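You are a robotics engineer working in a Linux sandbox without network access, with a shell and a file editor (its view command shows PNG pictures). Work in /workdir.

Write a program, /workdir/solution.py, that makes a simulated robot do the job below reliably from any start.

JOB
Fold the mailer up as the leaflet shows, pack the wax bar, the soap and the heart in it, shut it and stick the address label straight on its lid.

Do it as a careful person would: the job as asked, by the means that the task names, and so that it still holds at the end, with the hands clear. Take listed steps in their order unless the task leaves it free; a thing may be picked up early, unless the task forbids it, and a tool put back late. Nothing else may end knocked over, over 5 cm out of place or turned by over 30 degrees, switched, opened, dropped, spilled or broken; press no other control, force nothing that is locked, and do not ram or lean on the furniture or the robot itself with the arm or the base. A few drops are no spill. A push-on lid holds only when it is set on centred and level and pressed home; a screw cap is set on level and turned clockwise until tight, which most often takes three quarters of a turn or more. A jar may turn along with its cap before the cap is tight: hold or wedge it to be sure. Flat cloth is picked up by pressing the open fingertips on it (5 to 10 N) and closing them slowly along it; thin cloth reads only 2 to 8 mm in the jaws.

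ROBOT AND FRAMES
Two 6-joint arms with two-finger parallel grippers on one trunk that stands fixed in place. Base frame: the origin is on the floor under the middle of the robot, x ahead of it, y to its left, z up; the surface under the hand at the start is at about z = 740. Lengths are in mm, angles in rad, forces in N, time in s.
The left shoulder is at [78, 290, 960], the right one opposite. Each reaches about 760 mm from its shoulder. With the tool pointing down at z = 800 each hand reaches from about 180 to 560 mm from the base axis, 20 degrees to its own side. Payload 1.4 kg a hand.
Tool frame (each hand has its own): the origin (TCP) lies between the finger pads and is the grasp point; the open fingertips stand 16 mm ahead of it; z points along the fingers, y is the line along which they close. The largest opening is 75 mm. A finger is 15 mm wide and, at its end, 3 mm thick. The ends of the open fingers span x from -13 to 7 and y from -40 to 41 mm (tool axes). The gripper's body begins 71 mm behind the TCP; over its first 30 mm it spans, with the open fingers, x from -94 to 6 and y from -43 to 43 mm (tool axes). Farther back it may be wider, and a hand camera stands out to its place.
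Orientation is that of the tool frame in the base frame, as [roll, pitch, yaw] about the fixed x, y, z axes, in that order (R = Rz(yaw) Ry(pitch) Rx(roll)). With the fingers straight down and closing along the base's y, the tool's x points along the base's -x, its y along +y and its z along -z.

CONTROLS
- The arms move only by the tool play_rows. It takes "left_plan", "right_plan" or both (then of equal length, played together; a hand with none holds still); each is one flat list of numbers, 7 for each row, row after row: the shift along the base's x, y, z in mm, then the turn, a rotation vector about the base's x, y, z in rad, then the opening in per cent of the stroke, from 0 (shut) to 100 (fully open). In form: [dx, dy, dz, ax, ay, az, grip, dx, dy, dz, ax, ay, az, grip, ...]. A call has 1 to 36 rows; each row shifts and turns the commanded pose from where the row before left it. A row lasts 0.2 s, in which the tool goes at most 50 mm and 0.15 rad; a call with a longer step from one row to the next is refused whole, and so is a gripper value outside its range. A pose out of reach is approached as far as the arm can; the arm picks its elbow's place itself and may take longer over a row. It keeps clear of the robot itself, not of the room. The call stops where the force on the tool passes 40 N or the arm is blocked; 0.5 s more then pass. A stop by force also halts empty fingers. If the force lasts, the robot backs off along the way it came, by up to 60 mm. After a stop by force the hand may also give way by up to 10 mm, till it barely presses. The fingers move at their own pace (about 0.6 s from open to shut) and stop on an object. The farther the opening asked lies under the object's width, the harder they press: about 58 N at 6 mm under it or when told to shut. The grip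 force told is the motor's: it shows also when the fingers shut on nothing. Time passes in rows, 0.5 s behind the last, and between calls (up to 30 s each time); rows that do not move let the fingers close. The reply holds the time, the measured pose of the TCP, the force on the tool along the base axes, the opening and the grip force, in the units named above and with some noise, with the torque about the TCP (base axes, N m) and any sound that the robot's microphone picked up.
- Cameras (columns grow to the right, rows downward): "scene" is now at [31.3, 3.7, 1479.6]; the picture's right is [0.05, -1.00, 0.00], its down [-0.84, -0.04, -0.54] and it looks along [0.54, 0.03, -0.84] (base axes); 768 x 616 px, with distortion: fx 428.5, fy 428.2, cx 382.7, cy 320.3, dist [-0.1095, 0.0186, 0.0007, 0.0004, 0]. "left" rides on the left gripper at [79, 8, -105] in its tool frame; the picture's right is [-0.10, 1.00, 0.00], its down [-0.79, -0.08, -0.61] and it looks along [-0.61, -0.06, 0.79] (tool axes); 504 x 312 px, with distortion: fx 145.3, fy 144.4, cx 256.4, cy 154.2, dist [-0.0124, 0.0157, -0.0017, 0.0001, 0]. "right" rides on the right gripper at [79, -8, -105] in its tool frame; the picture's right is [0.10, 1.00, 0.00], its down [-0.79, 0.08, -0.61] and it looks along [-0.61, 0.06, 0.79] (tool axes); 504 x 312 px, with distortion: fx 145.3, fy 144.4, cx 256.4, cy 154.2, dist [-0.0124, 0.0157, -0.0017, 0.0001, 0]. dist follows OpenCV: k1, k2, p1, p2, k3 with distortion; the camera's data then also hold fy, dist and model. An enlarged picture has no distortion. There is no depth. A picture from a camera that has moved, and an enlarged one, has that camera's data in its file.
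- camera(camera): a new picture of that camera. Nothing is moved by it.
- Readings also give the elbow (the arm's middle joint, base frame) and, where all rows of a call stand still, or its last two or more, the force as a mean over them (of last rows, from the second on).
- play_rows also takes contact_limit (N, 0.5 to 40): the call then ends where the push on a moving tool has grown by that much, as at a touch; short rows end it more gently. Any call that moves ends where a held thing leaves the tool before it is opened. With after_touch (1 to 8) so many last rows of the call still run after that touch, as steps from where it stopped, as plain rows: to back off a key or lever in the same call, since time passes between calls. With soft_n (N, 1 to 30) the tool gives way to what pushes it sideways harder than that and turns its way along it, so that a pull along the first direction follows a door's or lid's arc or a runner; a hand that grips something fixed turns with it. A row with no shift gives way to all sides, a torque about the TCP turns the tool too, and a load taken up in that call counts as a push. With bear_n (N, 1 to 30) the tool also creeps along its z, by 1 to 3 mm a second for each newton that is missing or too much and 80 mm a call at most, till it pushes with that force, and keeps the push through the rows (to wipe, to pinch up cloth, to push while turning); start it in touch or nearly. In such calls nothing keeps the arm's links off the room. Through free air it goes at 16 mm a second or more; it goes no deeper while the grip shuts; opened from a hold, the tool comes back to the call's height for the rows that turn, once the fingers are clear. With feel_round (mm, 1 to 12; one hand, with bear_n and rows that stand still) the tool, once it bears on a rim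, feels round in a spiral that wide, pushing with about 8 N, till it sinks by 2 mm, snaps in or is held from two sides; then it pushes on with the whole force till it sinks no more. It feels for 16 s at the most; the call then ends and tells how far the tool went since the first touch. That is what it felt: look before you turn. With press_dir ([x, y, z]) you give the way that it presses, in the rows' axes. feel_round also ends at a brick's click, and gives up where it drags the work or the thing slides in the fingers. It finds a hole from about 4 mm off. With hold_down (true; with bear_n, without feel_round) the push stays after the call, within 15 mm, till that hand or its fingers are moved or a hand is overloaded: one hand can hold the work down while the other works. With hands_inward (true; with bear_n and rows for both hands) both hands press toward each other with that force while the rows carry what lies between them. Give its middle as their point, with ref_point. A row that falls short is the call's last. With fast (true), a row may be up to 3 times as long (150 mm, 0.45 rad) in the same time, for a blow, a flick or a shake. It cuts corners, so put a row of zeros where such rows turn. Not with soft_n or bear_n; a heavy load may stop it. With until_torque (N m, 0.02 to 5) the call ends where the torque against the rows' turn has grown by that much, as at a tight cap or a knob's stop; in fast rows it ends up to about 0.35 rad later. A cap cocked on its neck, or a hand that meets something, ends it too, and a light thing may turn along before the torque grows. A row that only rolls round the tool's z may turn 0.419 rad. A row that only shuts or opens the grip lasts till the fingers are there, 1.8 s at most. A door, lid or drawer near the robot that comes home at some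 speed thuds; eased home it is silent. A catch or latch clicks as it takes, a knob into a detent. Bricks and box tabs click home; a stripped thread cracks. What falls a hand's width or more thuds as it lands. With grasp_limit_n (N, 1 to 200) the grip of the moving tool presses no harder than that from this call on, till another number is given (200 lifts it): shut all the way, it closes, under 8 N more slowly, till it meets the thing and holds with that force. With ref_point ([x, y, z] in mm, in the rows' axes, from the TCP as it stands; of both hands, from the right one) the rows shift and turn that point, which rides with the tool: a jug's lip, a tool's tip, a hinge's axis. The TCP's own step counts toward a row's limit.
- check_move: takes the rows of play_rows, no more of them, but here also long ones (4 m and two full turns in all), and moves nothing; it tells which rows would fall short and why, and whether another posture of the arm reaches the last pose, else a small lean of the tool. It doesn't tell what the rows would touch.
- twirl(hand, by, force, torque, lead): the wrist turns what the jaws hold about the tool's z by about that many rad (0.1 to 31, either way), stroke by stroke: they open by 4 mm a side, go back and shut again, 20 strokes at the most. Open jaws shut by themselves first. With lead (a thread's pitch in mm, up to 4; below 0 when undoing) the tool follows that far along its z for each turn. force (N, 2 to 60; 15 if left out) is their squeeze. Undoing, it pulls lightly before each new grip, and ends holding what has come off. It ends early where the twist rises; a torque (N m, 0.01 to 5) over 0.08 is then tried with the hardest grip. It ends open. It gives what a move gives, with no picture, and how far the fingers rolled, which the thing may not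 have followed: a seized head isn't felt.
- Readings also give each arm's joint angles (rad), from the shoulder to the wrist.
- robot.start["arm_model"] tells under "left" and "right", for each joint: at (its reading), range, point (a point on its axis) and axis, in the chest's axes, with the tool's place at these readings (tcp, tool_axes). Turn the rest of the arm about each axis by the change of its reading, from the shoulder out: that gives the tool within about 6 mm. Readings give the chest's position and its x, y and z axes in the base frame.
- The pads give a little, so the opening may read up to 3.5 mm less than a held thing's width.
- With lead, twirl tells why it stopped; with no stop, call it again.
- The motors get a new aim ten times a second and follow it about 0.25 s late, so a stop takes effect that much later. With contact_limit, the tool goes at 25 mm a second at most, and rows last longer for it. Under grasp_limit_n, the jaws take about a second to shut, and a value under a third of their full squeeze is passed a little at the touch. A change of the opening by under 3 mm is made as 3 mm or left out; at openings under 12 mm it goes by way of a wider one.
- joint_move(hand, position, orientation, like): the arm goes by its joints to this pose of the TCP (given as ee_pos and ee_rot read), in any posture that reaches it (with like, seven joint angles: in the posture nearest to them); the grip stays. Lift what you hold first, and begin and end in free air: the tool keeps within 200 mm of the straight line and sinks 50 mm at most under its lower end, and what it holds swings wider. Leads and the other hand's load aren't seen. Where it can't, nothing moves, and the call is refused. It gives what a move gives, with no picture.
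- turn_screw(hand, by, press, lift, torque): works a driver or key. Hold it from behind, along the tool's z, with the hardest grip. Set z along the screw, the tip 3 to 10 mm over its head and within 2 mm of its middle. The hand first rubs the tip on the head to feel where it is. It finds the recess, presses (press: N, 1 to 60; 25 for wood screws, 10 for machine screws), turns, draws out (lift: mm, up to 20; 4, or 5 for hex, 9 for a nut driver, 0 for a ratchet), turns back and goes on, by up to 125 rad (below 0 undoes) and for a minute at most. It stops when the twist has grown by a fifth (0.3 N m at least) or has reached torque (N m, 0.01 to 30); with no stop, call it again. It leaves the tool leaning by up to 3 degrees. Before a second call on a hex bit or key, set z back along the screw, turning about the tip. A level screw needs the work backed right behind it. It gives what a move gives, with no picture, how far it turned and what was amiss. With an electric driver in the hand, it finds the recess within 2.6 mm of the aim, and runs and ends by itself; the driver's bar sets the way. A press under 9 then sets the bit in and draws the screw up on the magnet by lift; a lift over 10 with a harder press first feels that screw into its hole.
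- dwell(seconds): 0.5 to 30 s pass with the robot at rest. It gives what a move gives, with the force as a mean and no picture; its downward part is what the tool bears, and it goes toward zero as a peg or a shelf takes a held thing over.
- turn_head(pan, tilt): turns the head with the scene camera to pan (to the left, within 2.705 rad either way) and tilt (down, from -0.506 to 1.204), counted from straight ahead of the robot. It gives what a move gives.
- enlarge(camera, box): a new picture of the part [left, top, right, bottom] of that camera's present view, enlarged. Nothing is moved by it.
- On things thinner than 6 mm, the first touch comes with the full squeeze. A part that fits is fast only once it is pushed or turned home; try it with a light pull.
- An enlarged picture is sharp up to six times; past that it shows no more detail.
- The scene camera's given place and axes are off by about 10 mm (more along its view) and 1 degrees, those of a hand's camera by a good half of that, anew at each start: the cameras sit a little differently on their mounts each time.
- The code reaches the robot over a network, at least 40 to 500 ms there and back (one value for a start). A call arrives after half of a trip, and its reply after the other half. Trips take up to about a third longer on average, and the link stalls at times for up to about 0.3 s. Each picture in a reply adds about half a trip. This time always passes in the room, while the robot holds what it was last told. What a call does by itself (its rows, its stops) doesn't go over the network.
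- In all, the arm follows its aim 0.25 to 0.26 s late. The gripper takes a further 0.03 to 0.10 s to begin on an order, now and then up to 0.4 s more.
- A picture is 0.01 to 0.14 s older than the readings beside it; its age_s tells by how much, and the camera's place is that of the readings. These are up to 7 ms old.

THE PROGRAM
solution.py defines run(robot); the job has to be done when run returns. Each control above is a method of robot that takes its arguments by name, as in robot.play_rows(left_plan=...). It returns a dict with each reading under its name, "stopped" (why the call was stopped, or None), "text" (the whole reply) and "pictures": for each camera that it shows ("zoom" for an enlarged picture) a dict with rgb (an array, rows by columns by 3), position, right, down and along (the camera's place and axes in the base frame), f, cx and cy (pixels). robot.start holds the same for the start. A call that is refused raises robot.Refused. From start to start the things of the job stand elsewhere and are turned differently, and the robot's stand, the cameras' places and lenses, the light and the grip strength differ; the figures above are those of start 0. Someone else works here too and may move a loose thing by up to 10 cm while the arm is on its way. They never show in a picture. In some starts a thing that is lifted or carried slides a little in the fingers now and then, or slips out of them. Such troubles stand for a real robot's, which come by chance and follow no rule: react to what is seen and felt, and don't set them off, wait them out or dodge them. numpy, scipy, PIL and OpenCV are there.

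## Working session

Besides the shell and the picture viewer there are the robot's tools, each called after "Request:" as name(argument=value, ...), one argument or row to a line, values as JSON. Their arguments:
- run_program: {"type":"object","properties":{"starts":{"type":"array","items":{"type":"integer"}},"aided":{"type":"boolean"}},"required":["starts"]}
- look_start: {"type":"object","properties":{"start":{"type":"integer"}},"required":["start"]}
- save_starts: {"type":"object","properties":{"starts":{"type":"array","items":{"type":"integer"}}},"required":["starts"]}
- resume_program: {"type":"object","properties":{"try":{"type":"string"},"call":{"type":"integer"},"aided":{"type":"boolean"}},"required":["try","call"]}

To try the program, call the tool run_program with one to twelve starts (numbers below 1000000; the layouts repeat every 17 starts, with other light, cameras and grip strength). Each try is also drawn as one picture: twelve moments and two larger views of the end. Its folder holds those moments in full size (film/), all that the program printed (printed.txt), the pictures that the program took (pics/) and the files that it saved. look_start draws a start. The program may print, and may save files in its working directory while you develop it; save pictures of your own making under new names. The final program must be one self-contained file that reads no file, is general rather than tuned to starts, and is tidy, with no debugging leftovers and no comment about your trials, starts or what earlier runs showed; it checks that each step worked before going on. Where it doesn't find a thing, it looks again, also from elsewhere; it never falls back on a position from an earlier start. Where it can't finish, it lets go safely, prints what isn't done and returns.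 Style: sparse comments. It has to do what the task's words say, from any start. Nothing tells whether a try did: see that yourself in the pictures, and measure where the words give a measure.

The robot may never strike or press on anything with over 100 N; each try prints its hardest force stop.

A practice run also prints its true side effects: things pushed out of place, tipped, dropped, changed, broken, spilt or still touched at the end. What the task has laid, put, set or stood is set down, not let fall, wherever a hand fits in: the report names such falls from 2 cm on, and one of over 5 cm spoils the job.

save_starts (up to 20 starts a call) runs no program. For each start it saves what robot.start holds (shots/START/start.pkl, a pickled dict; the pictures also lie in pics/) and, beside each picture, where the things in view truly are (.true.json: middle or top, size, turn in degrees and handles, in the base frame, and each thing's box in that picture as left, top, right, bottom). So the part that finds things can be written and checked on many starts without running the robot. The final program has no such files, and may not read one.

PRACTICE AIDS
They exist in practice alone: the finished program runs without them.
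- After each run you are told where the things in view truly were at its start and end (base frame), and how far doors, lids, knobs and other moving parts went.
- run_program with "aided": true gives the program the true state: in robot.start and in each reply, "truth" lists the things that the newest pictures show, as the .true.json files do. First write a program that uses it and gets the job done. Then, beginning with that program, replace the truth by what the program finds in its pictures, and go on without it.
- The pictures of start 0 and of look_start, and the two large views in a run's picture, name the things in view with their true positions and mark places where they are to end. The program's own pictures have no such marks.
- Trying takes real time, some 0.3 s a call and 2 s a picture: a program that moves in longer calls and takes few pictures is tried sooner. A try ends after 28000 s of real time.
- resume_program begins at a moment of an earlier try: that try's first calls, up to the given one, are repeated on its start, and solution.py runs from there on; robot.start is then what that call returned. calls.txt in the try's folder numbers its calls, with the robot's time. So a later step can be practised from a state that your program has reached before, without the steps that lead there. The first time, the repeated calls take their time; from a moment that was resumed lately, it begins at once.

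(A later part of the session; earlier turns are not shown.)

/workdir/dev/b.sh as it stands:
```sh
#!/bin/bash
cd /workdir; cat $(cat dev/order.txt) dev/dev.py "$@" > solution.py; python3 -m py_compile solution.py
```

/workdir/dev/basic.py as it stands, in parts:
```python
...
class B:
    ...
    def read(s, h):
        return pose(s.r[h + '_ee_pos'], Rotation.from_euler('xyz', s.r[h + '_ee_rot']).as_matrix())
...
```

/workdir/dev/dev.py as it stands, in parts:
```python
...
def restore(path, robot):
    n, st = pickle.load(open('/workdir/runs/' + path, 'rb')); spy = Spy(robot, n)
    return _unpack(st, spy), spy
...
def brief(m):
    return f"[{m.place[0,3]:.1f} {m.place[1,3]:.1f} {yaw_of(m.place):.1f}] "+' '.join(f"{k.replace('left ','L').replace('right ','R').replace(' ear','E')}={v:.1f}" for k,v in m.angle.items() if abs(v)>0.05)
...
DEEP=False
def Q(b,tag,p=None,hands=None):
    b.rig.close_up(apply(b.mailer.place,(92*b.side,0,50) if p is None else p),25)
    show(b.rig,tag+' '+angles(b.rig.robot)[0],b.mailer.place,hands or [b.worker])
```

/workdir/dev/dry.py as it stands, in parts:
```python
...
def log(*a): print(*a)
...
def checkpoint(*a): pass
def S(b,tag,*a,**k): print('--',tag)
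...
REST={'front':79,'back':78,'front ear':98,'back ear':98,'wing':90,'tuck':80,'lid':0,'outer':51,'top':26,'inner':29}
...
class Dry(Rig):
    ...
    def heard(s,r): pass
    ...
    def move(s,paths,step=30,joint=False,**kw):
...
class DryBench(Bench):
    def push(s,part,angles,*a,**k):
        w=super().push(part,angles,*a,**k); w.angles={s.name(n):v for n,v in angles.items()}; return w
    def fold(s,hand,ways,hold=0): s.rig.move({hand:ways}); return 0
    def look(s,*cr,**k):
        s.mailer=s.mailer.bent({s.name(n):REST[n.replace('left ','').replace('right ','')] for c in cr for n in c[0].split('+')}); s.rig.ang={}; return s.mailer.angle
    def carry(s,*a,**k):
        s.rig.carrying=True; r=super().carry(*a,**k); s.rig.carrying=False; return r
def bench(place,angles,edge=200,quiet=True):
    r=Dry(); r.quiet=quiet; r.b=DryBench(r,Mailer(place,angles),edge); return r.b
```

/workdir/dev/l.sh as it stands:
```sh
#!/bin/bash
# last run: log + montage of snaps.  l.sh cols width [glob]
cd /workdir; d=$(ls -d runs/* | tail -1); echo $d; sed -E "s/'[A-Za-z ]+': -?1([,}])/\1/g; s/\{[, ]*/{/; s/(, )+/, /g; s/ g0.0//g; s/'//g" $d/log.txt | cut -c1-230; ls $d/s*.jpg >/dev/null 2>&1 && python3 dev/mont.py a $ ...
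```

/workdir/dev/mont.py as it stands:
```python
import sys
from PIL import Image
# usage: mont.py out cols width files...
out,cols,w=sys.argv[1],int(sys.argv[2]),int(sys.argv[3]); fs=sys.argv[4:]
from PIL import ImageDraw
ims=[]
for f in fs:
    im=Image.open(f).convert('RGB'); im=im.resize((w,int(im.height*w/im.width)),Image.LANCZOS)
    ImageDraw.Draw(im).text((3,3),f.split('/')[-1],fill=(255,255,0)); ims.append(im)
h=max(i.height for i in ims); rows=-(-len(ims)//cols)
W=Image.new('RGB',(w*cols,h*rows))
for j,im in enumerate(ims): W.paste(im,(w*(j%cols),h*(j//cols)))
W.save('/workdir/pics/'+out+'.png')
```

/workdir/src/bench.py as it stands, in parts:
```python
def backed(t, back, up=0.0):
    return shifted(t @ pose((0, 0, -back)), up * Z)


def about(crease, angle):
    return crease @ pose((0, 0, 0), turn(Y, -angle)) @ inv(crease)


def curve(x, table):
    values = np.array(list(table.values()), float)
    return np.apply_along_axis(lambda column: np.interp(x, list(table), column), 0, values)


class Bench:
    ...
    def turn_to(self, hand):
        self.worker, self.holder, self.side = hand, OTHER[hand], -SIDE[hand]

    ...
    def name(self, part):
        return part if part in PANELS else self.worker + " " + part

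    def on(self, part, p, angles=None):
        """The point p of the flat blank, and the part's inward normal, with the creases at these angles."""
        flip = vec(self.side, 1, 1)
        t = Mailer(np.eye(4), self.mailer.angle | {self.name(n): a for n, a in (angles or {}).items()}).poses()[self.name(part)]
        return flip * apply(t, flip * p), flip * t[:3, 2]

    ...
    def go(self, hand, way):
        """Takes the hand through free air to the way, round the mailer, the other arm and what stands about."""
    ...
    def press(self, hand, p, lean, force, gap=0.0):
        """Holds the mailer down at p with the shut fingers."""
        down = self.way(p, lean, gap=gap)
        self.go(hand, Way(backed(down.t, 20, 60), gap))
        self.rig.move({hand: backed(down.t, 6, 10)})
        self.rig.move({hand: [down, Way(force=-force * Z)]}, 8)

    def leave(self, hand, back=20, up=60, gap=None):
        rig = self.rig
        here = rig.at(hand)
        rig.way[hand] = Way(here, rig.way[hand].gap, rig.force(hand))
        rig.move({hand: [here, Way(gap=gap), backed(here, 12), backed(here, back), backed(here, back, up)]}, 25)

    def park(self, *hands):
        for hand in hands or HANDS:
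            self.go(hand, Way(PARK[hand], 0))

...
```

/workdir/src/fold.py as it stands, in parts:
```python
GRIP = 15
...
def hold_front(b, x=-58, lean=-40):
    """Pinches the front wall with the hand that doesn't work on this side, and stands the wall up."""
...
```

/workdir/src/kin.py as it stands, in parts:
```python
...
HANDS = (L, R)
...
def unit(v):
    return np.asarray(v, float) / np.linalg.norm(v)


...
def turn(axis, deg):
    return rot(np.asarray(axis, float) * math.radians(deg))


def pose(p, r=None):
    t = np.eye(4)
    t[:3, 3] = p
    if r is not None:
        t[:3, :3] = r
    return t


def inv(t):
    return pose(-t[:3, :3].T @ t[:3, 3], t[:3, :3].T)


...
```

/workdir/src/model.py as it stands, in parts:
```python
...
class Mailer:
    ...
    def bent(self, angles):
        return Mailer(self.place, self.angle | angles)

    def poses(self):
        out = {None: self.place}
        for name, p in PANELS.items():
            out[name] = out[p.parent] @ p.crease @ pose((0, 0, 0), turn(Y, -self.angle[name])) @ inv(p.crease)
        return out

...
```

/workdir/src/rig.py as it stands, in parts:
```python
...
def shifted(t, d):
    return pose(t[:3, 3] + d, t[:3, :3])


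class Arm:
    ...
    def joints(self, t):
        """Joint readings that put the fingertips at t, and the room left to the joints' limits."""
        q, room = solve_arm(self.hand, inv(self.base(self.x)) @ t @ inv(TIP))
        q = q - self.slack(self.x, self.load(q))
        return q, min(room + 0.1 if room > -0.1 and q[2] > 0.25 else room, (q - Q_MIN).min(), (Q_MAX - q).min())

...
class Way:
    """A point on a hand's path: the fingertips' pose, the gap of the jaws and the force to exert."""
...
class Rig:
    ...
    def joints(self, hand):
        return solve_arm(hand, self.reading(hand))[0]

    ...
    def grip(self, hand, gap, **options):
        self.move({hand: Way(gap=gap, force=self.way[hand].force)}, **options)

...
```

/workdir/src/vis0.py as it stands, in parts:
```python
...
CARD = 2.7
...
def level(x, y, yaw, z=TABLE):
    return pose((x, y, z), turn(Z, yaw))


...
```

```bash
cd /workdir && cat > src/shut.py <<'E'


def fold_tuck(b):
    rig, hand = b.rig, b.worker
    grab = b.push("tuck", {}, (45, 270, CARD / 2), (42, 0, 0), gap=40)
    grab.t = pose(grab.t[:3, 3], about(b.mailer.crease("tuck"), sum(b.mailer.angle[n] for n in ("back", "lid", "tuck")) - 90)[:3, :3] @ grab.t[:3, :3])
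    b.go(hand, Way(backed(grab.t, 30, 15), 40))
    rig.move({hand: grab}, 12)
    rig.grip(hand, 0, grasp_limit_n=25); Q(b, 'pinch', (0, 40, 190))
    crease, start = b.mailer.crease("tuck"), b.mailer.angle["tuck"]
    rig.move({hand: [about(crease, a - start) @ grab.t for a in np.linspace(start, 112, 9)]}, 10)
    rig.heard(rig.robot.dwell(seconds=3)); Q(b, 'over', (0, 40, 190)); S(b, 'over', (0, 20, 130))
    rig.move({hand: [about(crease, a - start) @ grab.t for a in (95, 75, 55)]}, 12); Q(b, 'back', (0, 40, 190))
    b.leave(hand, 35, 15, gap=40)
    b.mailer.angle["tuck"] = 50


def fold_wing(b, most=152):
    rig, hand = b.rig, b.worker

    def at(angle, force=0.0):
        return b.push("wing", {"wing": angle}, (133, 184, -2), (55, curve(angle, {-20: 12, 30: 10, 120: -20, 155: -38}), 0), force)

    before = at(-25)
    b.go(hand, Way(backed(before.t, 45, 15), 0))
    rig.move({hand: [before, at(0, 1.5)]}, 12)
    b.fold(hand, [at(a, curve(a, {75: 3.4, 100: 1.9})) for a in (*range(15, most - 7, 15), most)]); S(b, 'wing', (0, 20, 130))
    rig.move({hand: [at(a) for a in (most - 12, 120, 95)] + [backed(at(80).t, 30, 10)]}, 14); Q(b, 'rest', (87 * b.side, 30, 130))
    b.mailer.angle[b.name("wing")] = 90


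def shut_lid(b):
    """Takes the corner of lid and tuck between the fingers and leads it down until the tuck is behind the front wall."""
    rig, hand = b.rig, b.worker

    def corner(lid, tuck, on_lid, on_tuck, force=0.0, spread=0.0):
        angles = {"lid": lid, "tuck": tuck}
        rear, normal = b.on("lid", (10, 236.9 - on_lid, 0), angles)
        front = b.on("tuck", (10, 236.9 + on_tuck, 0), angles)[0]
        gap = np.linalg.norm(rear - front)
        way = b.way((rear + front) / 2, (22, 0, 0), force * (normal + np.cross(X, normal)), gap + spread)
        _, dy, dz = rear - front
        way.t = pose(way.t[:3, 3], turn(b.mailer.place[:3, 0], math.degrees(math.atan2(dz, dy))) @ way.t[:3, :3])
        way.t, way.angles = shifted(way.t, b.mailer.place[:3, :3] @ unit(front - rear) * spread / 2), angles
        return way

    b.press(b.holder, (-96, 10, 66), (-42, 0, -90), 15); Q(b, 'hold', hands=[b.holder])
    lid = b.mailer.angle["lid"]
    first = corner(lid, 112, 22, 40)
    steps = [b.push("tuck", {"tuck": a}, (10, 277, -1), (22, 8, 0), f, gap=60, off=(0, -30, 0)) for a, f in ((30, 0), (55, 1), (80, 2), (100, 2.5))]
    b.go(hand, Way(backed(steps[0].t, 10, 25), 60))
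    rig.move({hand: steps + [Way(first.t, first.gap, -2.5 * Z)]}, 8); Q(b, 'corner', (0, 40, 180)); S(b, 'corner', (0, 20, 100))
    table = {0: (112, 22, 40), 30: (113, 30, 36), 55: (117, 34, 33), 70: (115, 34, 25)}
    b.fold(hand, [corner(a, *curve(a, table), 2.3) for a in (*np.linspace(lid, 60, 7)[1:], 66, 70)], 0); S(b, 'in', (0, 0, 70), 160)
    checkpoint('in', [b], rig.robot)
    rig.move({hand: [corner(70, 115, 34, 25, 2.3, 24), corner(80, 105, 30, 25, 3.5, 24), corner(90, 100, 26, 20, 4, 28)]}, 6); Q(b, 'down', (0, -50, 60))
    for f in (8, 14):
        rig.move({hand: Way(force=-f * Z)}); Q(b, 'f', (0, -50, 60))
    rig.heard(rig.robot.dwell(seconds=3))
    b.leave(hand); Q(b, 'off', (0, -50, 60))
    b.leave(b.holder)
E
sed -i 's#src/fold.py#src/fold.py\nsrc/shut.py#' dev/order.txt; cat dev/lib.py
cat > dev/e24.py <<'E'
def job(b):
    b.turn_to(L); hold_front(b,-45); b.rig.move({R:Way(force=-10*Z)}); b.look(('lid',-10,10))
    fold_tuck(b); b.park(L); b.look(('lid',-10,30),('tuck',10,100))
    checkpoint('T',[b],b.rig.robot)
    fold_wing(b); b.park(L); b.look(('lid',-20,30),('wing',40,120))
    b.leave(R,30,40,gap=36); b.park(R); b.turn_to(R); hold_front(b,-45); b.rig.move({L:Way(force=-10*Z)}); b.look(('lid',-20,30))
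    fold_wing(b); b.leave(L,30,40,gap=36); b.park(); b.look(('lid',-20,30),('tuck',10,100),('wing',40,120),('left wing',40,120))
    checkpoint('W',[b],b.rig.robot)
    shut_lid(b); b.park(); S(b,'end')
def run(robot):
    global DEEP; DEEP=True
    (b,),robot=restore('054_start4/cp_S3.pkl',robot); job(b); log(b.rig.sounds)
E
cat > dev/d1.py <<'E'
exec(open('/workdir/dev/dry.py').read())
REST.update(tuck=50,wing=90)
A={'back':89,'front':89}|{h+' '+n:90 for h in HANDS for n in ('front ear','back ear','outer','top','inner')}
b=bench(level(402,66,-90),A,quiet=False); rig=b.rig
exec(open('/workdir/dev/e24.py').read()); job(b)
E
python3 dev/d1.py | cut -c1-150 | sed -E 's/,? ?([LR]:front) -[0-9]+//g'
```

```text
import sys,os,pickle,json,glob
os.chdir('/workdir')
_files=[l.strip() for l in open('dev/order.txt') if l.strip()]
exec(compile(''.join(open(f).read() for f in _files),'<src>','exec'),globals())
np.set_printoptions(precision=1, suppress=True, linewidth=200)
def load_pic(path):
    d=json.load(open(path.replace('.png','.json'))); d['rgb']=cv2.imread(path)[...,::-1]; return d
R[ 61 -60  92] q[ 38  20 118  14  60 -44] J 
R[ 45 -60  38] q[ 40  30 119   2  61 -42]  
R[ 45 -60  38] q[ 40  30 119   2  61 -42] 
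R[ 45 -61  38] q[ 41  29 121  -1  62 -42] 
R[ 45 -61  38] q[ 41  29 121  -1  62 -42] 
L[-65  63 250] q[ 11  31  64  77  48 -75] J
L[-45  63 212] q[ 14  30  73  65  49 -72] 
L[-45  63 212] q[ 14  30  73  65  49 -72] , L:tuck -4
-- pinch
L[-45  63 212] q[ 14  30  73  65  49 -72] , L:tuck -4
L[-45  55 211] q[ 16  16  96  43  53 -71]  L:tuck -5
L[-45  47 209] q[ 18   4 115  21  57 -71] 
L[-45  40 204] q[ 20  -3 132  -1  62 -73] 
L[-45  35 198] q[ 22  -5 147 -25  67 -76] 
L[-45  31 191] q[ 24   3 158 -56  71 -81] 
L[-45  29 183] q[ 26  24 163 -93  74 -87]  L room -20
L[-45  29 175] q[  26   49  159 -125   74  -93]  L room -76, L trunk -4
L[-45  31 167] q[  24   67  148 -143   71  -99]  L room -108, L trunk -15
-- over
-- over
L[-45  29 177] q[  26   44  161 -119   74  -92]  L room -91, L trunk -14
L[-45  30 188] q[ 25   9 161 -68  72 -83]  L room -25
L[-45  35 199] q[ 22  -5 146 -23  67 -76] 
-- back
L[-45  35 199] q[ 22  -5 146 -23  67 -76] 
L[-45  35 199] q[ 22  -5 146 -23  67 -76] 
L[-53  28 204] q[ 21  -8 147 -21  66 -77] 
L[-68  14 214] q[ 19 -15 149 -16  64 -78] 
L[-68  14 229] q[ 19 -17 147 -12  64 -78] 
L[-384 -162  220] q[-39   1 104  75  90  -4] J
L[-164   92  166] q[  -6   62   35  109   38 -109] J L room -48
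L[-127   84  126] q[  -2   55   56   89   36 -102]  L room -29, L:left wing -3
L[-133   65  126] q[  -3   49   68   84   36 -103]  L room -8, L:left wing -2
L[-132   53  126] q[  -3   46   74   80   36 -103] , L room -1, L:left wing -0
L[-129   41  127] q[  -2   42   80   76   36 -102] , L:left wing -1
L[-122   31  127] q[ -2  34  93  63  35 -97] , L:left wing -1
L[-113   23  127] q[  0  27 103  50  34 -91] , L:left wing -1
L[-102   18  127] q[  1  21 113  37  35 -84] , L:left wing -2
L[-90  15 127] q[  4  16 122  23  36 -77] , L:left wing -1
L[-78  16 127] q[  6  12 129  10  38 -70] 
L[-67  20 127] q[  9  10 134  -3  41 -64] 
L[-57  26 127] q[ 12   9 141 -20  46 -58] 
L[-48  37 127] q[ 15  12 147 -38  52 -53] 
-- wing
L[-54  29 127] q[ 13  10 143 -26  48 -56] 
L[-67  20 127] q[  9  10 134  -3  41 -64] 
L[-86  15 127] q[  4  14 124  19  37 -74] 
L[-123   14  154] q[ -2  17 112  45  34 -89] 
-- rest
L[-384 -162  220] q[-39   1 104  75  90  -4] J
R[ 45 -61  38] q[ 41  29 121  -1  62 -42] 
R[ 45 -61  38] q[ 41  29 121  -1  62 -42]  
R[ 53 -61  47] q[ 40  26 122   1  62 -43]  
R[ 64 -62  61] q[ 39  23 123   4  61 -45]  
R[ 64 -62 101] q[ 39  18 119  13  61 -45]  
go right 2 0.0
R[ 89 -31 163] q[ 34  10 115  22  62 -43] J 
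R[456 -64 217] q[-21   1 104  62  82 -14] J 
R[ 516 -162  220] q[-39   1 104  75  90  -4] J 
go left 4 0.0
L[-268  -73  176] q[-12   3 112  60  74 -37] J 
L[-155  -88  108] q[  5   9 124  46  62 -45] J 
L[-61 -62  92] q[ 18   9 132  22  53 -67] J 
L[-45 -61  38] q[ 21  19 135   6  54 -64]  
L[-45 -61  38] q[ 21  19 135   6  54 -64] 
L[-45 -61  38] q[ 21  19 135   6  54 -64] 
L[-45 -61  38] q[ 21  19 135   6  54 -64] 
R[164  92 166] q[ 10  52  52  80  33 -83] J
R[127  84 126] q[ 14  51  64  62  33 -75] , R:right wing -3
R[133  65 126] q[ 14  45  75  57  33 -74] , R:right wing -2
R[132  53 126] q[ 15  41  81  52  34 -73] , R:right wing -0
R[129  41 127] q[ 15  38  86  48  34 -71] , R:right wing -1
R[122  31 127] q[ 17  31  98  34  36 -64] , R:right wing -1
R[113  23 127] q[ 19  26 107  21  39 -58] , R:right wing -1
R[102  18 127] q[ 22  22 115  10  43 -53] , R:right wing -2
R[ 90  15 127] q[ 25  19 120  -1  47 -49] , R:right wing -1
R[ 78  16 127] q[ 28  18 124 -10  52 -45] 
R[ 67  20 127] q[ 31  18 127 -17  57 -43] 
R[ 57  26 127] q[ 34  19 131 -29  64 -42] 
R[ 48  37 127] q[ 37  22 134 -41  72 -42] 
-- wing
R[ 54  29 127] q[ 35  20 132 -32  67 -42] 
R[ 67  20 127] q[ 31  18 127 -17  57 -43] 
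R[ 86  15 127] q[ 26  19 122  -4  49 -47] 
R[123  14 154] q[ 20  16 116  15  42 -56] 
-- rest
L[-45 -61  38] q[ 21  19 135   6  54 -64] 
L[-45 -61  38] q[ 21  19 135   6  54 -64]  
L[-53 -61  47] q[ 20  17 135  10  53 -65]  
L[-64 -62  61] q[ 18  14 135  15  53 -68]  
L[-64 -62 101] q[ 18   7 131  25  53 -68]  
L[-384 -162  220] q[-39   1 104  75  90  -4] J 
R[ 516 -162  220] q[-39   1 104  75  90  -4] J 
L[-109   10  141] q[ 0 32 93 54 48  1] J 
L[-100   10   80] q[ 2 38 99 42 48  2]  
L[-96  10  66] q[  2  40 100  38  48   3]  
L[-96  10  66] q[  2  40 100  38  48   3]  
-- hold
R[ 15  16 254] q[ 40  58  14  99  68 -48] J R room -32
R[ 11  15 220] q[ 41  61  14  96  68 -48]  R room -42
R[ 11   1 209] q[ 42  62  14  95  68 -47]  R room -26
R[ 11  -7 193] q[ 42  55  31  85  68 -46]  R room -23
R[ 11  -8 179] q[ 42  52  39  79  68 -46]  R room -2
R[ 10  44 162] q[ 38  69  14  93  65 -49]  R room -46, R:tuck -1
-- corner
-- corner
R[ 10  28 156] q[ 40  68  14  89  68 -47]  R room -30
R[ 10  13 148] q[ 42  49  52  66  72 -45]  
R[ 10   1 138] q[ 45  41  68  53  76 -44]  
R[ 10 -10 126] q[ 48  34  83  39  83 -43]  
R[ 10 -19 113] q[ 51  30  95  27  89 -42]  
R[ 10 -25 100] q[ 53  29 102  18  93 -42]  
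R[ 10 -29  93] q[ 54  29 104  15  94 -42]  
R[ 10 -31  88] q[ 54  29 106  13  95 -42]  
-- in
R[ 10 -42  83] q[ 56  28 108  12  96 -41]  
R[ 10 -47  65] q[ 60  29 118  -6 106 -42]  
R[ 10 -51  48] q[ 63  33 122 -17 112 -44]  
-- down
R[ 10 -51  48] q[ 63  33 122 -17 112 -44]  
-- f
R[ 10 -51  48] q[ 63  33 122 -17 112 -44]  
-- f
R[ 10 -51  48] q[ 63  33 122 -17 112 -44]  
R[ 10 -51  48] q[ 63  33 122 -17 112 -44]  
R[ 14 -59  56] q[ 63  30 124 -16 112 -43]  
R[ 17 -64  62] q[ 64  28 125 -15 112 -43]  
R[ 17 -64 122] q[ 64  19 121  -2 112 -43]  
-- off
L[-96  10  66] q[  2  40 100  38  48   3]  
L[-96  10  66] q[  2  40 100  38  48   3]  
L[-104   10   75] q[ 1 39 99 41 48  2]  
L[-109   10   81] q[ 0 38 99 43 48  1]  
L[-109   10  141] q[ 0 32 93 54 48  1]  
L[-384 -162  220] q[-39   1 104  75  90  -4] J 
go right 11 0.0
R[ 64   4 328] q[ 54   1 103  20 113 -46] J 
R[ 49  -7 330] q[ 45   0  99  26  86 -42] J 
R[ 516 -162  220] q[-39   1 104  75  90  -4] J 
-- end
```

```bash
cd /workdir && python3 - <<'E'
s=open('/workdir/src/shut.py').read()
s=s.replace('''    rig.move({hand: [corner(70, 115, 34, 25, 2.3, 24), corner(80, 105, 30, 25, 3.5, 24), corner(90, 100, 26, 20, 4, 28)]}, 6); Q(b, 'down', (0, -50, 60))
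''','''    rig.move({hand: [pressing(a, f) for a, f in ((70, 2.5), (70, 2.5), (80, 3.5), (90, 4))]}, 6); Q(b, 'down', (0, -50, 60))
''')
s=s.replace('''    def corner(lid, tuck, on_lid, on_tuck, force=0.0, spread=0.0):''','''    def corner(lid, tuck, on_lid, on_tuck, force=0.0):''').replace("gap + spread)","gap)")
s=s.replace('''        way.t, way.angles = shifted(way.t, b.mailer.place[:3, :3] @ unit(front - rear) * spread / 2), angles
        return way
''','''        way.angles = angles
        return way

    def pressing(lid, force):
        return b.push("lid", {"lid": lid, "tuck": 100}, (10, 205, 0), (22, -20, 0), force, gap=62, off=(0, -31, 0))
''')
open('/workdir/src/shut.py','w').write(s)
E
cat > dev/e24.py <<'E'
def job(b):
    b.turn_to(R); hold_front(b,-45); b.carry(L,level(415,66,-90)); b.rig.move({L:Way(force=-10*Z)}); b.look(('lid',-10,10))
    fold_tuck(b); b.park(R); b.look(('lid',-10,30),('tuck',10,100))
    checkpoint('T',[b],b.rig.robot)
    fold_wing(b); b.park(R); b.look(('lid',-20,30),('wing',40,120))
    b.leave(L,30,40,gap=36); b.park(L); b.turn_to(L); hold_front(b,-45); b.carry(R,level(385,-30,-90)); b.rig.move({R:Way(force=-10*Z)}); b.look(('lid',-20,30))
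    fold_wing(b); b.park(L); b.carry(R,level(365,70,-90)); b.leave(R,30,40,gap=36); b.park(R); b.look(('lid',-20,30),('tuck',10,100),('wing',40,120),('right wing',40,120))
    checkpoint('W',[b],b.rig.robot)
    shut_lid(b); b.park(); S(b,'end')
def run(robot):
    global DEEP; DEEP=True
    (b,),robot=restore('054_start4/cp_S3.pkl',robot); job(b); log(b.rig.sounds)
E
sed -i 's/quiet=False/quiet=len(sys.argv)<2/' dev/d1.py
python3 dev/d1.py v| cut -c1-150 | sed -E 's/,? ?([LR]:front) -[0-9]+//g' | awk '/pinch/,/-- back/; /hold/,/-- f/; /room|apart|trunk|feeder|table/'
```

```text
-- pinch
R[ 45  63 212] q[ 29  43  53  61  53 -53] , R:tuck -4
R[ 45  55 211] q[ 32  28  80  37  61 -54]  R:tuck -5
R[ 45  47 209] q[ 35  18 100  16  69 -57] 
R[ 45  40 204] q[ 39  13 116  -4  78 -61] 
R[ 45  35 198] q[ 42  12 129 -27  85 -67] 
R[ 45  31 191] q[ 45  18 138 -52  91 -75] 
R[ 45  29 183] q[ 46  31 142 -79  94 -85] 
R[ 45  29 175] q[  46   47  139 -103   94  -95]  R room -38
R[ 45  29 175] q[  46   47  139 -103   94  -95]  R room -38
R[ 45  31 167] q[  45   63  131 -120   91 -105]  R room -67
R[ 45  31 167] q[  45   63  131 -120   91 -105]  R room -67
-- over
-- over
R[ 45  29 177] q[ 47  44 140 -98  94 -93]  R room -51
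R[ 45  29 177] q[ 47  44 140 -98  94 -93]  R room -51
R[ 45  30 188] q[ 46  22 140 -61  92 -79] 
R[ 45  35 199] q[ 42  12 128 -25  85 -67] 
-- back
R[164  92 166] q[  9  57  42  84  33 -83] J R room -6
L[-164   92  166] q[  5  48  60  82  34 -90] J, L room -1
R[ 412 -129  318] q[-22 -27 104  82  75 -29] J R room -2
-- hold
L[-15  16 254] q[ 28  28  62  86  67 -61] J L room -9
L[-15  16 254] q[ 28  28  62  86  67 -61] J L room -9
L[-11  15 220] q[ 29  27  72  77  67 -60]  L room -1
L[-11  15 220] q[ 29  27  72  77  67 -60]  L room -1
L[-11   1 209] q[ 30  23  79  73  67 -59]  
L[-11  -7 193] q[ 31  22  85  68  67 -58]  
L[-11  -8 179] q[ 31  22  88  65  67 -58]  
L[-10  44 162] q[ 26  38  68  75  64 -62]  
-- corner
-- corner
L[-10  28 156] q[ 28  29  82  64  67 -59]  
L[-10  13 148] q[ 31  22  95  53  70 -57]  
L[-10   1 138] q[ 33  16 106  43  73 -55]  
L[-10 -10 126] q[ 36  10 118  31  78 -53]  
L[-10 -19 113] q[ 40   6 128  18  84 -52]  
L[-10 -25 100] q[ 43   5 135   9  88 -51]  
L[-10 -29  93] q[ 44   5 137   6  89 -51]  
L[-10 -31  88] q[ 44   5 139   3  90 -51]  
-- in
L[ -8 -46  85] q[ 45   5 138   7  89 -45]  
L[ -8 -46  85] q[ 45   5 138   7  89 -45]  
L[ -8 -50  71] q[ 46   7 140   3  89 -44]  
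L[ -8 -52  57] q[ 46   9 141  -1  89 -44]  
-- down
L[ -8 -52  57] q[ 46   9 141  -1  89 -44]  
-- f
```

```bash
cd /workdir && cat > /tmp/t.py <<'E'
exec(open('/workdir/dev/dry.py').read())
A={'back':89,'front':89}
for x0,y0 in ((415,66),(430,66),(415,100),(430,100),(445,66),(445,100)):
  for beta in (42,52,60):
    b=bench(level(x0,y0,-90),A); out=[]
    g=b.push("tuck",{},(50,268,1.35),(beta,0,0)).t; c=b.mailer.crease('tuck'); cl=b.mailer.crease('lid')
    for t in [backed(g,30,10),g]+[about(cl,l)@about(c,a)@g for a,l in ((95,-8),(105,-8),(110,-15))]:
        q,r=b.rig.arm[R].joints(t); out.append(f'{r*100:4.0f}/{np.degrees(q[3]):4.0f}')
    print(x0,y0,beta,*out)
E
python3 /tmp/t.py
```

```text
415 66 42   35/  67   45/  59    6/ -85  -23/-101  -15/ -96
415 66 52   62/  53   72/  44    3/ -86  -22/-100  -14/ -96
415 66 60   58/  41   61/  32    3/ -86  -19/ -99  -12/ -95
430 66 42   23/  72   33/  63    9/ -83  -19/ -99  -11/ -94
430 66 52   51/  56   59/  48    7/ -84  -18/ -98  -10/ -94
430 66 60   57/  44   60/  35    7/ -84  -15/ -96   -8/ -92
415 100 42   25/  68   33/  60   13/ -81  -14/ -96   -7/ -92
415 100 52   56/  50   62/  43   10/ -82  -14/ -96   -7/ -92
415 100 60   62/  37   65/  29    9/ -83  -12/ -95   -5/ -91
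430 100 42   13/  76   21/  65   16/ -79  -11/ -94   -4/ -90
430 100 52   43/  54   49/  46   13/ -81  -10/ -94   -4/ -90
430 100 60   61/  40   64/  32   13/ -81   -8/ -92   -2/ -89
445 66 42   11/  82   20/  68   12/ -81  -15/ -96   -7/ -92
445 66 52   38/  60   45/  51   10/ -82  -14/ -96   -6/ -92
445 66 60   57/  47   60/  39   11/ -82  -10/ -94   -4/ -90
445 100 42   -9/  82   -2/  77   19/ -77   -7/ -92   -0/ -88
445 100 52   30/  59   36/  51   16/ -79   -7/ -92    0/ -88
445 100 60   55/  43   59/  36   16/ -79   -4/ -90    2/ -87
```

```bash
cd /workdir && python3 - <<'E'
s=open('/workdir/src/shut.py').read()
i=s.index("def fold_tuck"); j=s.index("def fold_wing")
s=s[:i]+'''def fold_tuck(b):
    rig, hand, a = b.rig, b.worker, b.mailer.angle
    flat = inv(b.mailer.bent({"back": 90, "lid": 0, "tuck": 0}).poses()["tuck"]) @ b.way((50, 59, 211), (50, 0, 0)).t

    def at(tuck, lid=0.0):
        return b.mailer.bent({"tuck": tuck, "lid": a["lid"] + lid}).poses()["tuck"] @ flat

    b.go(hand, Way(backed(at(a["tuck"]), 30, 15), 40))
    rig.move({hand: at(a["tuck"])}, 12)
    rig.grip(hand, 0, grasp_limit_n=25); Q(b, 'pinch', (0, 40, 190))
    rig.move({hand: [at(tuck, -tuck / 12) for tuck in np.linspace(a["tuck"], 93, 8)]}, 10)
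    rig.heard(rig.robot.dwell(seconds=3)); Q(b, 'over', (0, 40, 190)); S(b, 'over', (0, 20, 130))
    rig.move({hand: [at(75, -3), at(50)]}, 12); Q(b, 'back', (0, 40, 190))
    b.leave(hand, 35, 15, gap=40)
    a["tuck"] = 45


'''+s[j:]
s=s.replace("(55, curve(angle, {-20: 12, 30: 10, 120: -20, 155: -38}), 0)","(57, curve(angle, {-25: 8, 0: 12, 30: 10, 120: -20, 155: -38}), 0)")
s=s.replace("(22, 8, 0), f, gap=60","(26, 4, 0), f, gap=60").replace("backed(steps[0].t, 10, 25)","backed(steps[0].t, 10, 10)")
open('/workdir/src/shut.py','w').write(s)
s=open('/workdir/dev/e24.py').read()
s=s.replace("level(415,66,-90)","level(435,95,-90)").replace("fold_tuck(b); b.park(R);","fold_tuck(b); b.park(R); b.carry(L,level(390,50,-90)); b.rig.move({L:Way(force=-10*Z)});").replace("level(385,-30,-90)","level(380,-45,-90)")
open('/workdir/dev/e24.py','w').write(s)
E
python3 dev/d1.py | cut -c1-150 | sed -E 's/,? ?([LR]:front) -[0-9]+//g' | grep -v "\] *J\? *$"; dev/b.sh dev/e24.py
```

```text
R[ 50  63 211] q[ 28  46  51  53  47 -50] , R:tuck -4
-- pinch
R[ 50  63 211] q[ 28  46  51  53  47 -50] , R:tuck -4
R[ 50  58 210] q[ 30  34  74  33  53 -52]  R:tuck -7
-- over
-- over
-- back
R[127  84 126] q[ 12  43  79  51  32 -74]  R:right wing -5
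R[133  65 126] q[ 12  43  79  58  31 -78] , R:right wing -3
R[129  41 127] q[ 13  35  92  48  32 -74] , R:right wing -0
R[113  23 127] q[ 17  23 112  20  36 -61] , R:right wing -1
R[102  18 127] q[ 20  19 120   8  40 -55] , R:right wing -1
R[ 90  15 127] q[ 23  16 126  -3  44 -50] , R:right wing -0
-- wing
-- rest
go left 2 0.0
go right 12 0.0
R[ 469 -179  347] q[-32 -29  99  82  87 -42] J R room -2
L[-127   84  126] q[ 12  40  83  50  32 -75]  L:left wing -5
L[-133   65  126] q[ 11  41  83  57  31 -79] , L:left wing -3
L[-129   41  127] q[ 13  33  95  47  32 -75] , L:left wing -0
L[-113   23  127] q[ 17  21 115  20  36 -61] , L:left wing -1
L[-102   18  127] q[ 19  17 123   7  40 -55] , L:left wing -1
L[-90  15 127] q[ 23  14 128  -4  44 -50] , L:left wing -0
-- wing
-- rest
go right 12 0.0
R[ 412 -129  318] q[-22 -27 104  82  75 -29] J R room -2
-- hold
L[-10  44 162] q[ 26  38  68  75  64 -62]  L:tuck -0
-- corner
-- corner
-- in
-- down
-- f
-- f
-- off
go left 11 0.0
-- end
```

Request:
resume_program(
  try="runs/054_start4",
  call=403,
  aided=true,
)

```text
start 4: the program ran to its end; ended at 876 s after 129 calls; force stops 0; side effects: order box lid is still touched; order box flap is still touched; order box left side is still touched; picture: runs/055_start4/film.png
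truly, at the start (base frame, mm): mailer middle [386.0, -65.0, 741.0], turned -15.0 degrees; wax bar middle [228.0, 450.0, 748.0], turned -87.0 degrees; mailer inside top [387.0, -61.0, 743.0], turned -15.0 degrees; soap middle [506.0, 306.0, 748.0], turned 0.0 degrees; heart middle [272.0, 283.0, 748.0], turned 176.0 degrees; address label middle [385.0, -379.0, 815.0], turned -63.0 degrees; mailer front wall middle [364.0, -153.0, 741.0], turned to 0.0 degrees (shut 90.0, open 0.0); mailer left lid wing middle [325.0, 137.0, 741.0], turned to 0.0 degrees (shut 90.0, open 0.0); mailer left front ear middle [247.0, -121.0, 741.0], turned to -0.0 degrees (shut 90.0, open 0.0); mailer left outer wall middle [261.0, -33.0, 741.0], turned to -0.0 degrees (shut 90.0, open 0.0); mailer tuck flap middle [453.0, 191.0, 741.0], turned to -0.0 degrees (shut 90.0, open 0.0); mailer left wall top middle [227.0, -24.0, 741.0], turned to 0.0 degrees (shut 90.0, open 0.0); mailer lid middle [431.0, 109.0, 741.0], turned to -0.0 degrees (shut 90.0, open 0.0); mailer back wall middle [409.0, 23.0, 741.0], turned to -0.0 degrees (shut 90.0, open 0.0); mailer left inner wall middle [194.0, -15.0, 741.0], turned to 0.0 degrees (shut 90.0, open 0.0); mailer left back ear middle [291.0, 52.0, 741.0], turned to 0.0 degrees (shut 90.0, open 0.0)
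truly, at the end (base frame, mm): mailer middle [282.0, 137.0, 792.0], turned -59.0 degrees; wax bar middle [228.0, 450.0, 748.0], turned -87.0 degrees; mailer inside top [285.0, 139.0, 795.0], turned -59.0 degrees; soap middle [506.0, 306.0, 748.0], turned 0.0 degrees; heart middle [272.0, 283.0, 748.0], turned 176.0 degrees; address label middle [385.0, -379.0, 815.0], turned -63.0 degrees; mailer tuck flap middle [204.0, 153.0, 965.0], turned to -49.2 degrees (shut 90.0, open 0.0); mailer lid middle [252.0, 159.0, 904.0], turned to 26.6 degrees (shut 90.0, open 0.0); mailer left lid wing middle [197.0, 249.0, 871.0], turned to -1.2 degrees (shut 90.0, open 0.0); mailer right lid wing middle [306.0, 69.0, 937.0], turned to -1.2 degrees (shut 90.0, open 0.0); mailer left wall top middle [206.0, 217.0, 820.0], turned to 84.1 degrees (shut 90.0, open 0.0); mailer back wall middle [310.0, 172.0, 841.0], turned to 91.2 degrees (shut 90.0, open 0.0); mailer right wall top middle [300.0, 62.0, 876.0], turned to 93.3 degrees (shut 90.0, open 0.0); mailer front wall middle [224.0, 104.0, 798.0], turned to 89.9 degrees (shut 90.0, open 0.0); mailer left inner wall middle [222.0, 213.0, 794.0], turned to 95.3 degrees (shut 90.0, open 0.0); mailer left outer wall middle [219.0, 219.0, 791.0], turned to 89.6 degrees (shut 90.0, open 0.0)
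truly, parts that move: mailer front wall turns from 90 (shut) to 0 (open) degrees: 0 at the start, 0 to 90.8 on the way, 89.9 at the end; mailer left lid wing turns from 90 (shut) to 0 (open) degrees: 0 at the start, -1.2 to 12.3 on the way, -1.2 at the end; mailer left front ear turns from 90 (shut) to 0 (open) degrees: -0 at the start, -0 to 89.6 on the way, 89.5 at the end; mailer left outer wall turns from 90 (shut) to 0 (open) degrees: -0 at the start, -0 to 89.6 on the way, 89.6 at the end; mailer tuck flap turns from 90 (shut) to 0 (open) degrees: -0 at the start, -49.2 to 78.5 on the way, -49.2 at the end; mailer left wall top turns from 90 (shut) to 0 (open) degrees: 0 at the start, 0 to 84.2 on the way, 84.1 at the end; mailer lid turns from 90 (shut) to 0 (open) degrees: -0 at the start, -2.7 to 43.1 on the way, 26.6 at the end; mailer back wall turns from 90 (shut) to 0 (open) degrees: -0 at the start, -0 to 91.2 on the way, 91.2 at the end
```

```bash
cd /workdir && dev/l.sh 5 320 | sed -E 's/ [LR](frontE|backE|outer|top|inner)=[0-9.]+//g'
```

```text
runs/055_start4
look 0.76 [408.2 57.2 -90.4] front=87.0 back=88.8 lid=0.3 tuck=-0.4 front
414 pinch tuck flap=2 @=(417, 61, 742, -90, 0) R[ 55.8  62.  215.5] e[ 5.8 -0.7  4.6] f[-2.4  0.3 -1.5] g2.1
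417 over tuck flap=78 lid=4 @=(444, 67, 742, -88, 0) R[ 51.   40.  181.7] e[ 1.  -5.8  0.7] f[-3.1  6.4 -0.2] g2.4
417 over L[-69.4 -23.7  52.2] e[13.2 11.  13.9] f[ -0.7   0.2 -13.2] R[ 51.   40.  181.7] e[ 1.  -5.8  0.7] f[-3.1  6.4 -0.2] g2.4
418   snap 1  
420 back tuck flap=44 @=(444, 66, 745, -90, 3) R[ 53.5  38.6 209.9] e[3.5 0.6 9.9] f[-6.5  6.5 -4.4] g2.4
look 0.66 [415.1 71.8 -84.3] front=87.0 back=88.8 lid=7.1 tuck=94.4 lid=0 @=(424, 75, 741, -84, 0)
CHECKPOINT T call 425 t 699.5
429 fold Rlid wing=2 @=(411, 74, 741, -92, 0) R[134.   24.8 130.6] e[  1.7 -20.5   5.5] f[-2.4 -0.7 -1.8]
431 fold @=(409, 75, 741, -93, 0) R[128.4  21.8 130.5] e[ -0.2 -12.2   6.5] f[-2.9 -0.3 -2.1]
433 fold @=(406, 77, 741, -95, 0) R[120.8  16.3 130.6] e[-1.1 -7.7  7.7] f[-3.4  0.1 -2.7]
435 fold @=(402, 79, 741, -97, 0) R[111.2  12.2 131.1] e[-1.7 -3.8  9. ] f[-4.   0.6 -3.1]
437 fold @=(398, 83, 741, -98, 0) R[100.7  10.1 131.3] e[-1.5 -0.5  9.7] f[-4.6  1.3 -3.4]
439 fold @=(395, 85, 741, -99, 0) R[ 94.2  11.3 129.6] e[3.8 3.  8.3] f[-5.5  2.2 -4. ]
441 fold lid=2 @=(392, 88, 741, -101, 0) R[ 85.1  12.  129. ] e[6.7 3.1 7.7] f[-6.3  3.  -4.7]
443 fold @=(389, 91, 741, -103, 0) R[ 74.5  14.8 128.7] e[7.6 2.2 7. ] f[-7.3  4.4 -5.3]
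445 fold @=(386, 99, 741, -104, 0) R[ 65.1  21.7 130.8] e[8.2 2.4 8.3] f[-8.9  6.4 -6.2]
447 fold Rlid wing=0 @=(387, 104, 742, -102, 1) R[ 63.8  39.7 140.3] e[15.8 10.2 16.8] f[-13.8  12.8  -9.3]
448 wing L[-58.7 -50.4  46.9] e[7.8 3.2 8.6] f[  0.5   0.5 -13.2] R[ 63.7  39.7 140.5] e[15.6 10.1 17. ] f[-13.8  12.8  -9.3]
449   snap 3  @=(387, 105, 742, -102, 1)
451 rest Rlid wing=2 @=(386, 104, 741, -104, 0) R[130.1   8.7 157.5] e[6.7 2.2 9.9] f[-4.8  1.4 -3.8]
look 0.66 [377.8 102.5 -104.1] front=87.0 back=88.8 lid=4.6 tuck=94.4 Rwing=60.4 
go left 1 0.0
go right 16 0.0
look 0.64 [381.5 -44.6 -89.9] front=87.0 back=88.8 lid=4.4 tuck=94.4 Rwing=60.4 lid=-1 @=(393, -44, 745, -89, 3)
467 fold tuck flap=40 L[-97.9  62.3 157.4] e[34.4 14.2 31.7] f[-10.2  -8.4  -4. ]
469 fold Llid wing=4 lid=4 @=(393, -44, 745, -89, 4) L[-99.   49.8 153.4] e[29.5 13.1 28.3] f[-9.  -7.8 -5.5]
471 fold Llid wing=8 lid=7 @=(393, -44, 746, -89, 4) L[-93.8  43.9 151. ] e[28.1 17.2 26.5] f[-9.6 -8.1 -5. ]
473 fold Llid wing=12 front=91 @=(393, -44, 747, -89, 5) L[-84.4  40.  152. ] e[28.6 21.3 28. ] f[-10.6  -8.   -4.6]
475 fold lid=11 @=(393, -45, 747, -89, 5) L[-74.5  40.8 156.3] e[27.7 27.5 32.6] f[-10.2  -7.4  -4.5]
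477 fold Llid wing=10 front=89 lid=13 @=(393, -45, 745, -90, 3) L[-66.   47.4 159.9] e[24.4 36.5 36.3] f[-11.7  -8.6  -3.5]
479 fold Llid wing=8 lid=16 @=(393, -45, 745, -90, 4) L[-52.9  49.5 163.1] e[25.5 38.  39.5] f[-14.3 -10.1  -0.6]
481 fold Llid wing=3 @=(393, -45, 744, -90, 2) L[-42.8  55.  168.5] e[24.2 39.7 44.7] f[-15.4 -11.6  -0.1]
483 fold front=87 lid=18 @=(393, -46, 742, -90, 0) L[-39.   66.7 169.4] e[17.9 44.7 45.2] f[-19.6 -18.    3.1]
485 fold Llid wing=1 lid=16 tuck flap=43 @=(396, -53, 742, -92, 0) L[-34.6  79.2 177.5] e[13.5 47.  52.7] f[-21.5 -23.2   1.8]
486 wing L[-34.3  79.  177.5] e[13.8 46.7 52.6] f[-21.6 -23.    1.9] R[ 55.9 -62.1  45.7] e[10.6  0.4  7.4] f[ -8.    2.5 -23. ] g3.0
487   snap 6  @=(396, -53, 741, -92, 0)
489 rest front=90 lid=6 @=(395, -53, 745, -92, 3) L[-92.6  45.6 185.1] e[30.8 36.4 35.2] f[-16.3  -8.5  -1.5]
go right 5 0.0
look 0.57 [367.9 55.7 -90.5] front=87.0 back=88.8 lid=8.2 tuck=27.9 Lwing=116.0 Rwing=79.4 @=(376, 58, 741, -90,
CHECKPOINT W call 494 t 819.9
498 hold Rlid wing=-1 @=(381, 65, 741, -84, 0) R[148.9 -18.3  13.8] e[ 52.9 -28.3 -52.2] f[-5.5  0.5 -6.4]
501 corner tuck flap=41 lid=4 @=(382, 65, 749, -84, 8) L[ 17.8  61.  184.8] e[27.8 30.7 26.4] f[-1.4  0.5 -8.3] g38.7
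501 corner L[ 17.8  61.  184.8] e[27.8 30.7 26.4] f[-1.4  0.5 -8.3] g38.7 R[149.  -18.5  13.6] e[ 53.  -28.5 -52.4] f[-5.5  0.4 -6.4]
502   snap 8  
504 fold tuck flap=35 @=(382, 65, 743, -84, 2) L[ 21.8  42.6 185.3] e[31.8 24.4 34. ] f[ -1.4  -0.4 -11.3] g38.9
506 fold lid=8 @=(380, 69, 741, -84, 0) L[ 18.4  29.3 183.1] e[28.4 22.7 39.9] f[ -2.    0.2 -15. ] g38.9
508 fold lid=11 L[ 19.5  24.3 179.8] e[29.5 27.9 46. ] f[ -0.8   1.7 -16.4] g38.9
510 fold @=(380, 69, 742, -84, 0) L[ 21.1  24.7 177.5] e[31.1 37.  54.3] f[ -0.3   3.  -17.2] g38.9
512 fold  L[ 21.7  26.3 175.1] e[31.7 45.5 63.5] f[  0.9   4.3 -17.8] g39.0
514 fold tuck flap=42 back=91 @=(372, 68, 742, -87, 0) L[ 19.1  24.5 162.9] e[29.1 49.6 62.3] f[  0.5   3.2 -15.5] g36.4
516 fold tuck flap=47 @=(372, 68, 742, -87, 1) L[ 19.4  28.6 162.7] e[29.4 57.2 69.7] f[  0.8   2.5 -15.4] g36.4
518 fold tuck flap=50 @=(372, 68, 743, -87, 1) L[ 19.5  30.8 162.7] e[29.5 61.4 74.9] f[  1.4   2.8 -16. ] g36.6
518 in L[ 19.5  30.8 162.7] e[29.5 61.4 74.9] f[  1.4   2.8 -16. ] g36.6 R[149.2 -18.7  13.4] e[ 53.2 -28.7 -52.6] f[-5.4  0.4 -6.3]
519   snap 9  
CHECKPOINT in call 519 t 852.5
521 down tuck flap=59 lid=16 @=(382, 62, 743, -91, 2) L[ 33.7  25.8 148.3] e[41.7 77.6 91.3] f[  4.4   3.4 -19. ] g62.2
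523 f lid=42 tuck flap=44 @=(380, 63, 741, -91, 0) L[ 23.1 -10.6 103.3] e[31.1 41.3 46.3] f[  1.1   2.5 -16.9] g62.4
525 f @=(379, 64, 741, -91, 0) L[ 21.3 -11.5 103. ] e[29.3 40.4 45.9] f[  2.3   3.8 -23.7] g62.8
   STOP 527 stopped in row 4 (left hand): the held thing left the tool; the commanded pose is now the measured one
528 off lid=38 tuck flap=50 @=(380, 66, 741, -93, 0) L[ 15.2  -8.5 103.1] e[-4.  -3.3 -0.3] f[0. 0. 0.] g61.5
go left 63 0.0
   STOP 530 stopped in row 11 (left hand): the held thing left the tool; the commanded pose is now the measured one
531 end L[ -99.3 -176.9  196.4] e[-3.9  1.5  1.6] f[ 0.3 -0.6 -0.2] g2.5 R[ 513.6 -121.4  227.2] e[6.8 2.3 7.2] f[-0.3  0.5 -5.4]
532   snap 10  tuck flap=-49 lid=27 Llid wing=-1 @=(282, 137, 792, -59, 28)
heard: click, clickheard: click, click
```

View /workdir/pics/a.png

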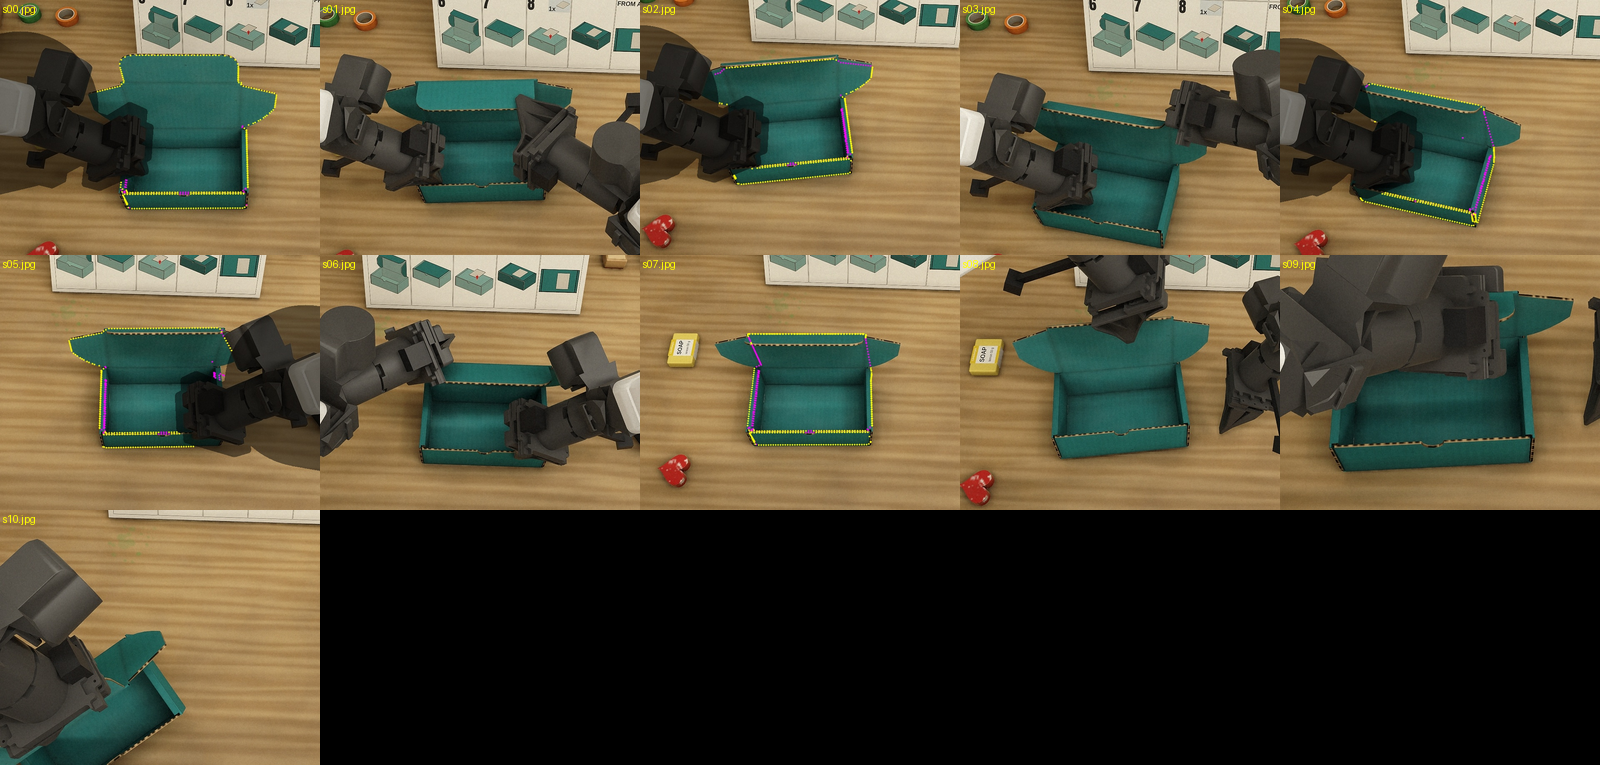

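```bash
cd /workdir && cat > dev/e25.py <<'E'
def run(robot):
    (b,),robot=restore('054_start4/cp_S3.pkl',robot); rig=b.rig; hand=L
    b.turn_to(R); angle=b.mailer.angle['front']; log(brief(b.mailer), rig.way[L].gap, rig.way[R].gap)
    grab = b.push("front", {}, (-45, -96, CARD / 2), (-40, 0, 180), gap=36)
    b.go(hand, Way(backed(grab.t, 25, 35), 36)); S(b,'above',(0,-50,50),150)
    rig.move({hand: grab}, 12); S(b,'grab',(0,-50,50),150)
    rig.grip(hand, 0, grasp_limit_n=GRIP); S(b,'grip',(0,-50,50),150)
    b.carry(L,level(435,95,-90)); S(b,'carry',(0,-50,50),150)
E
dev/b.sh dev/e25.py; sed -n 404,413p runs/055_start4/calls.txt
```

```text
404 654.7 s play_rows
405 656.4 s play_rows
406 659.1 s play_rows
407 659.9 s play_rows
408 661.8 s play_rows
409 663.3 s play_rows
410 663.5 s enlarge
411 670.5 s play_rows
412 672.0 s play_rows
413 674.5 s play_rows
```

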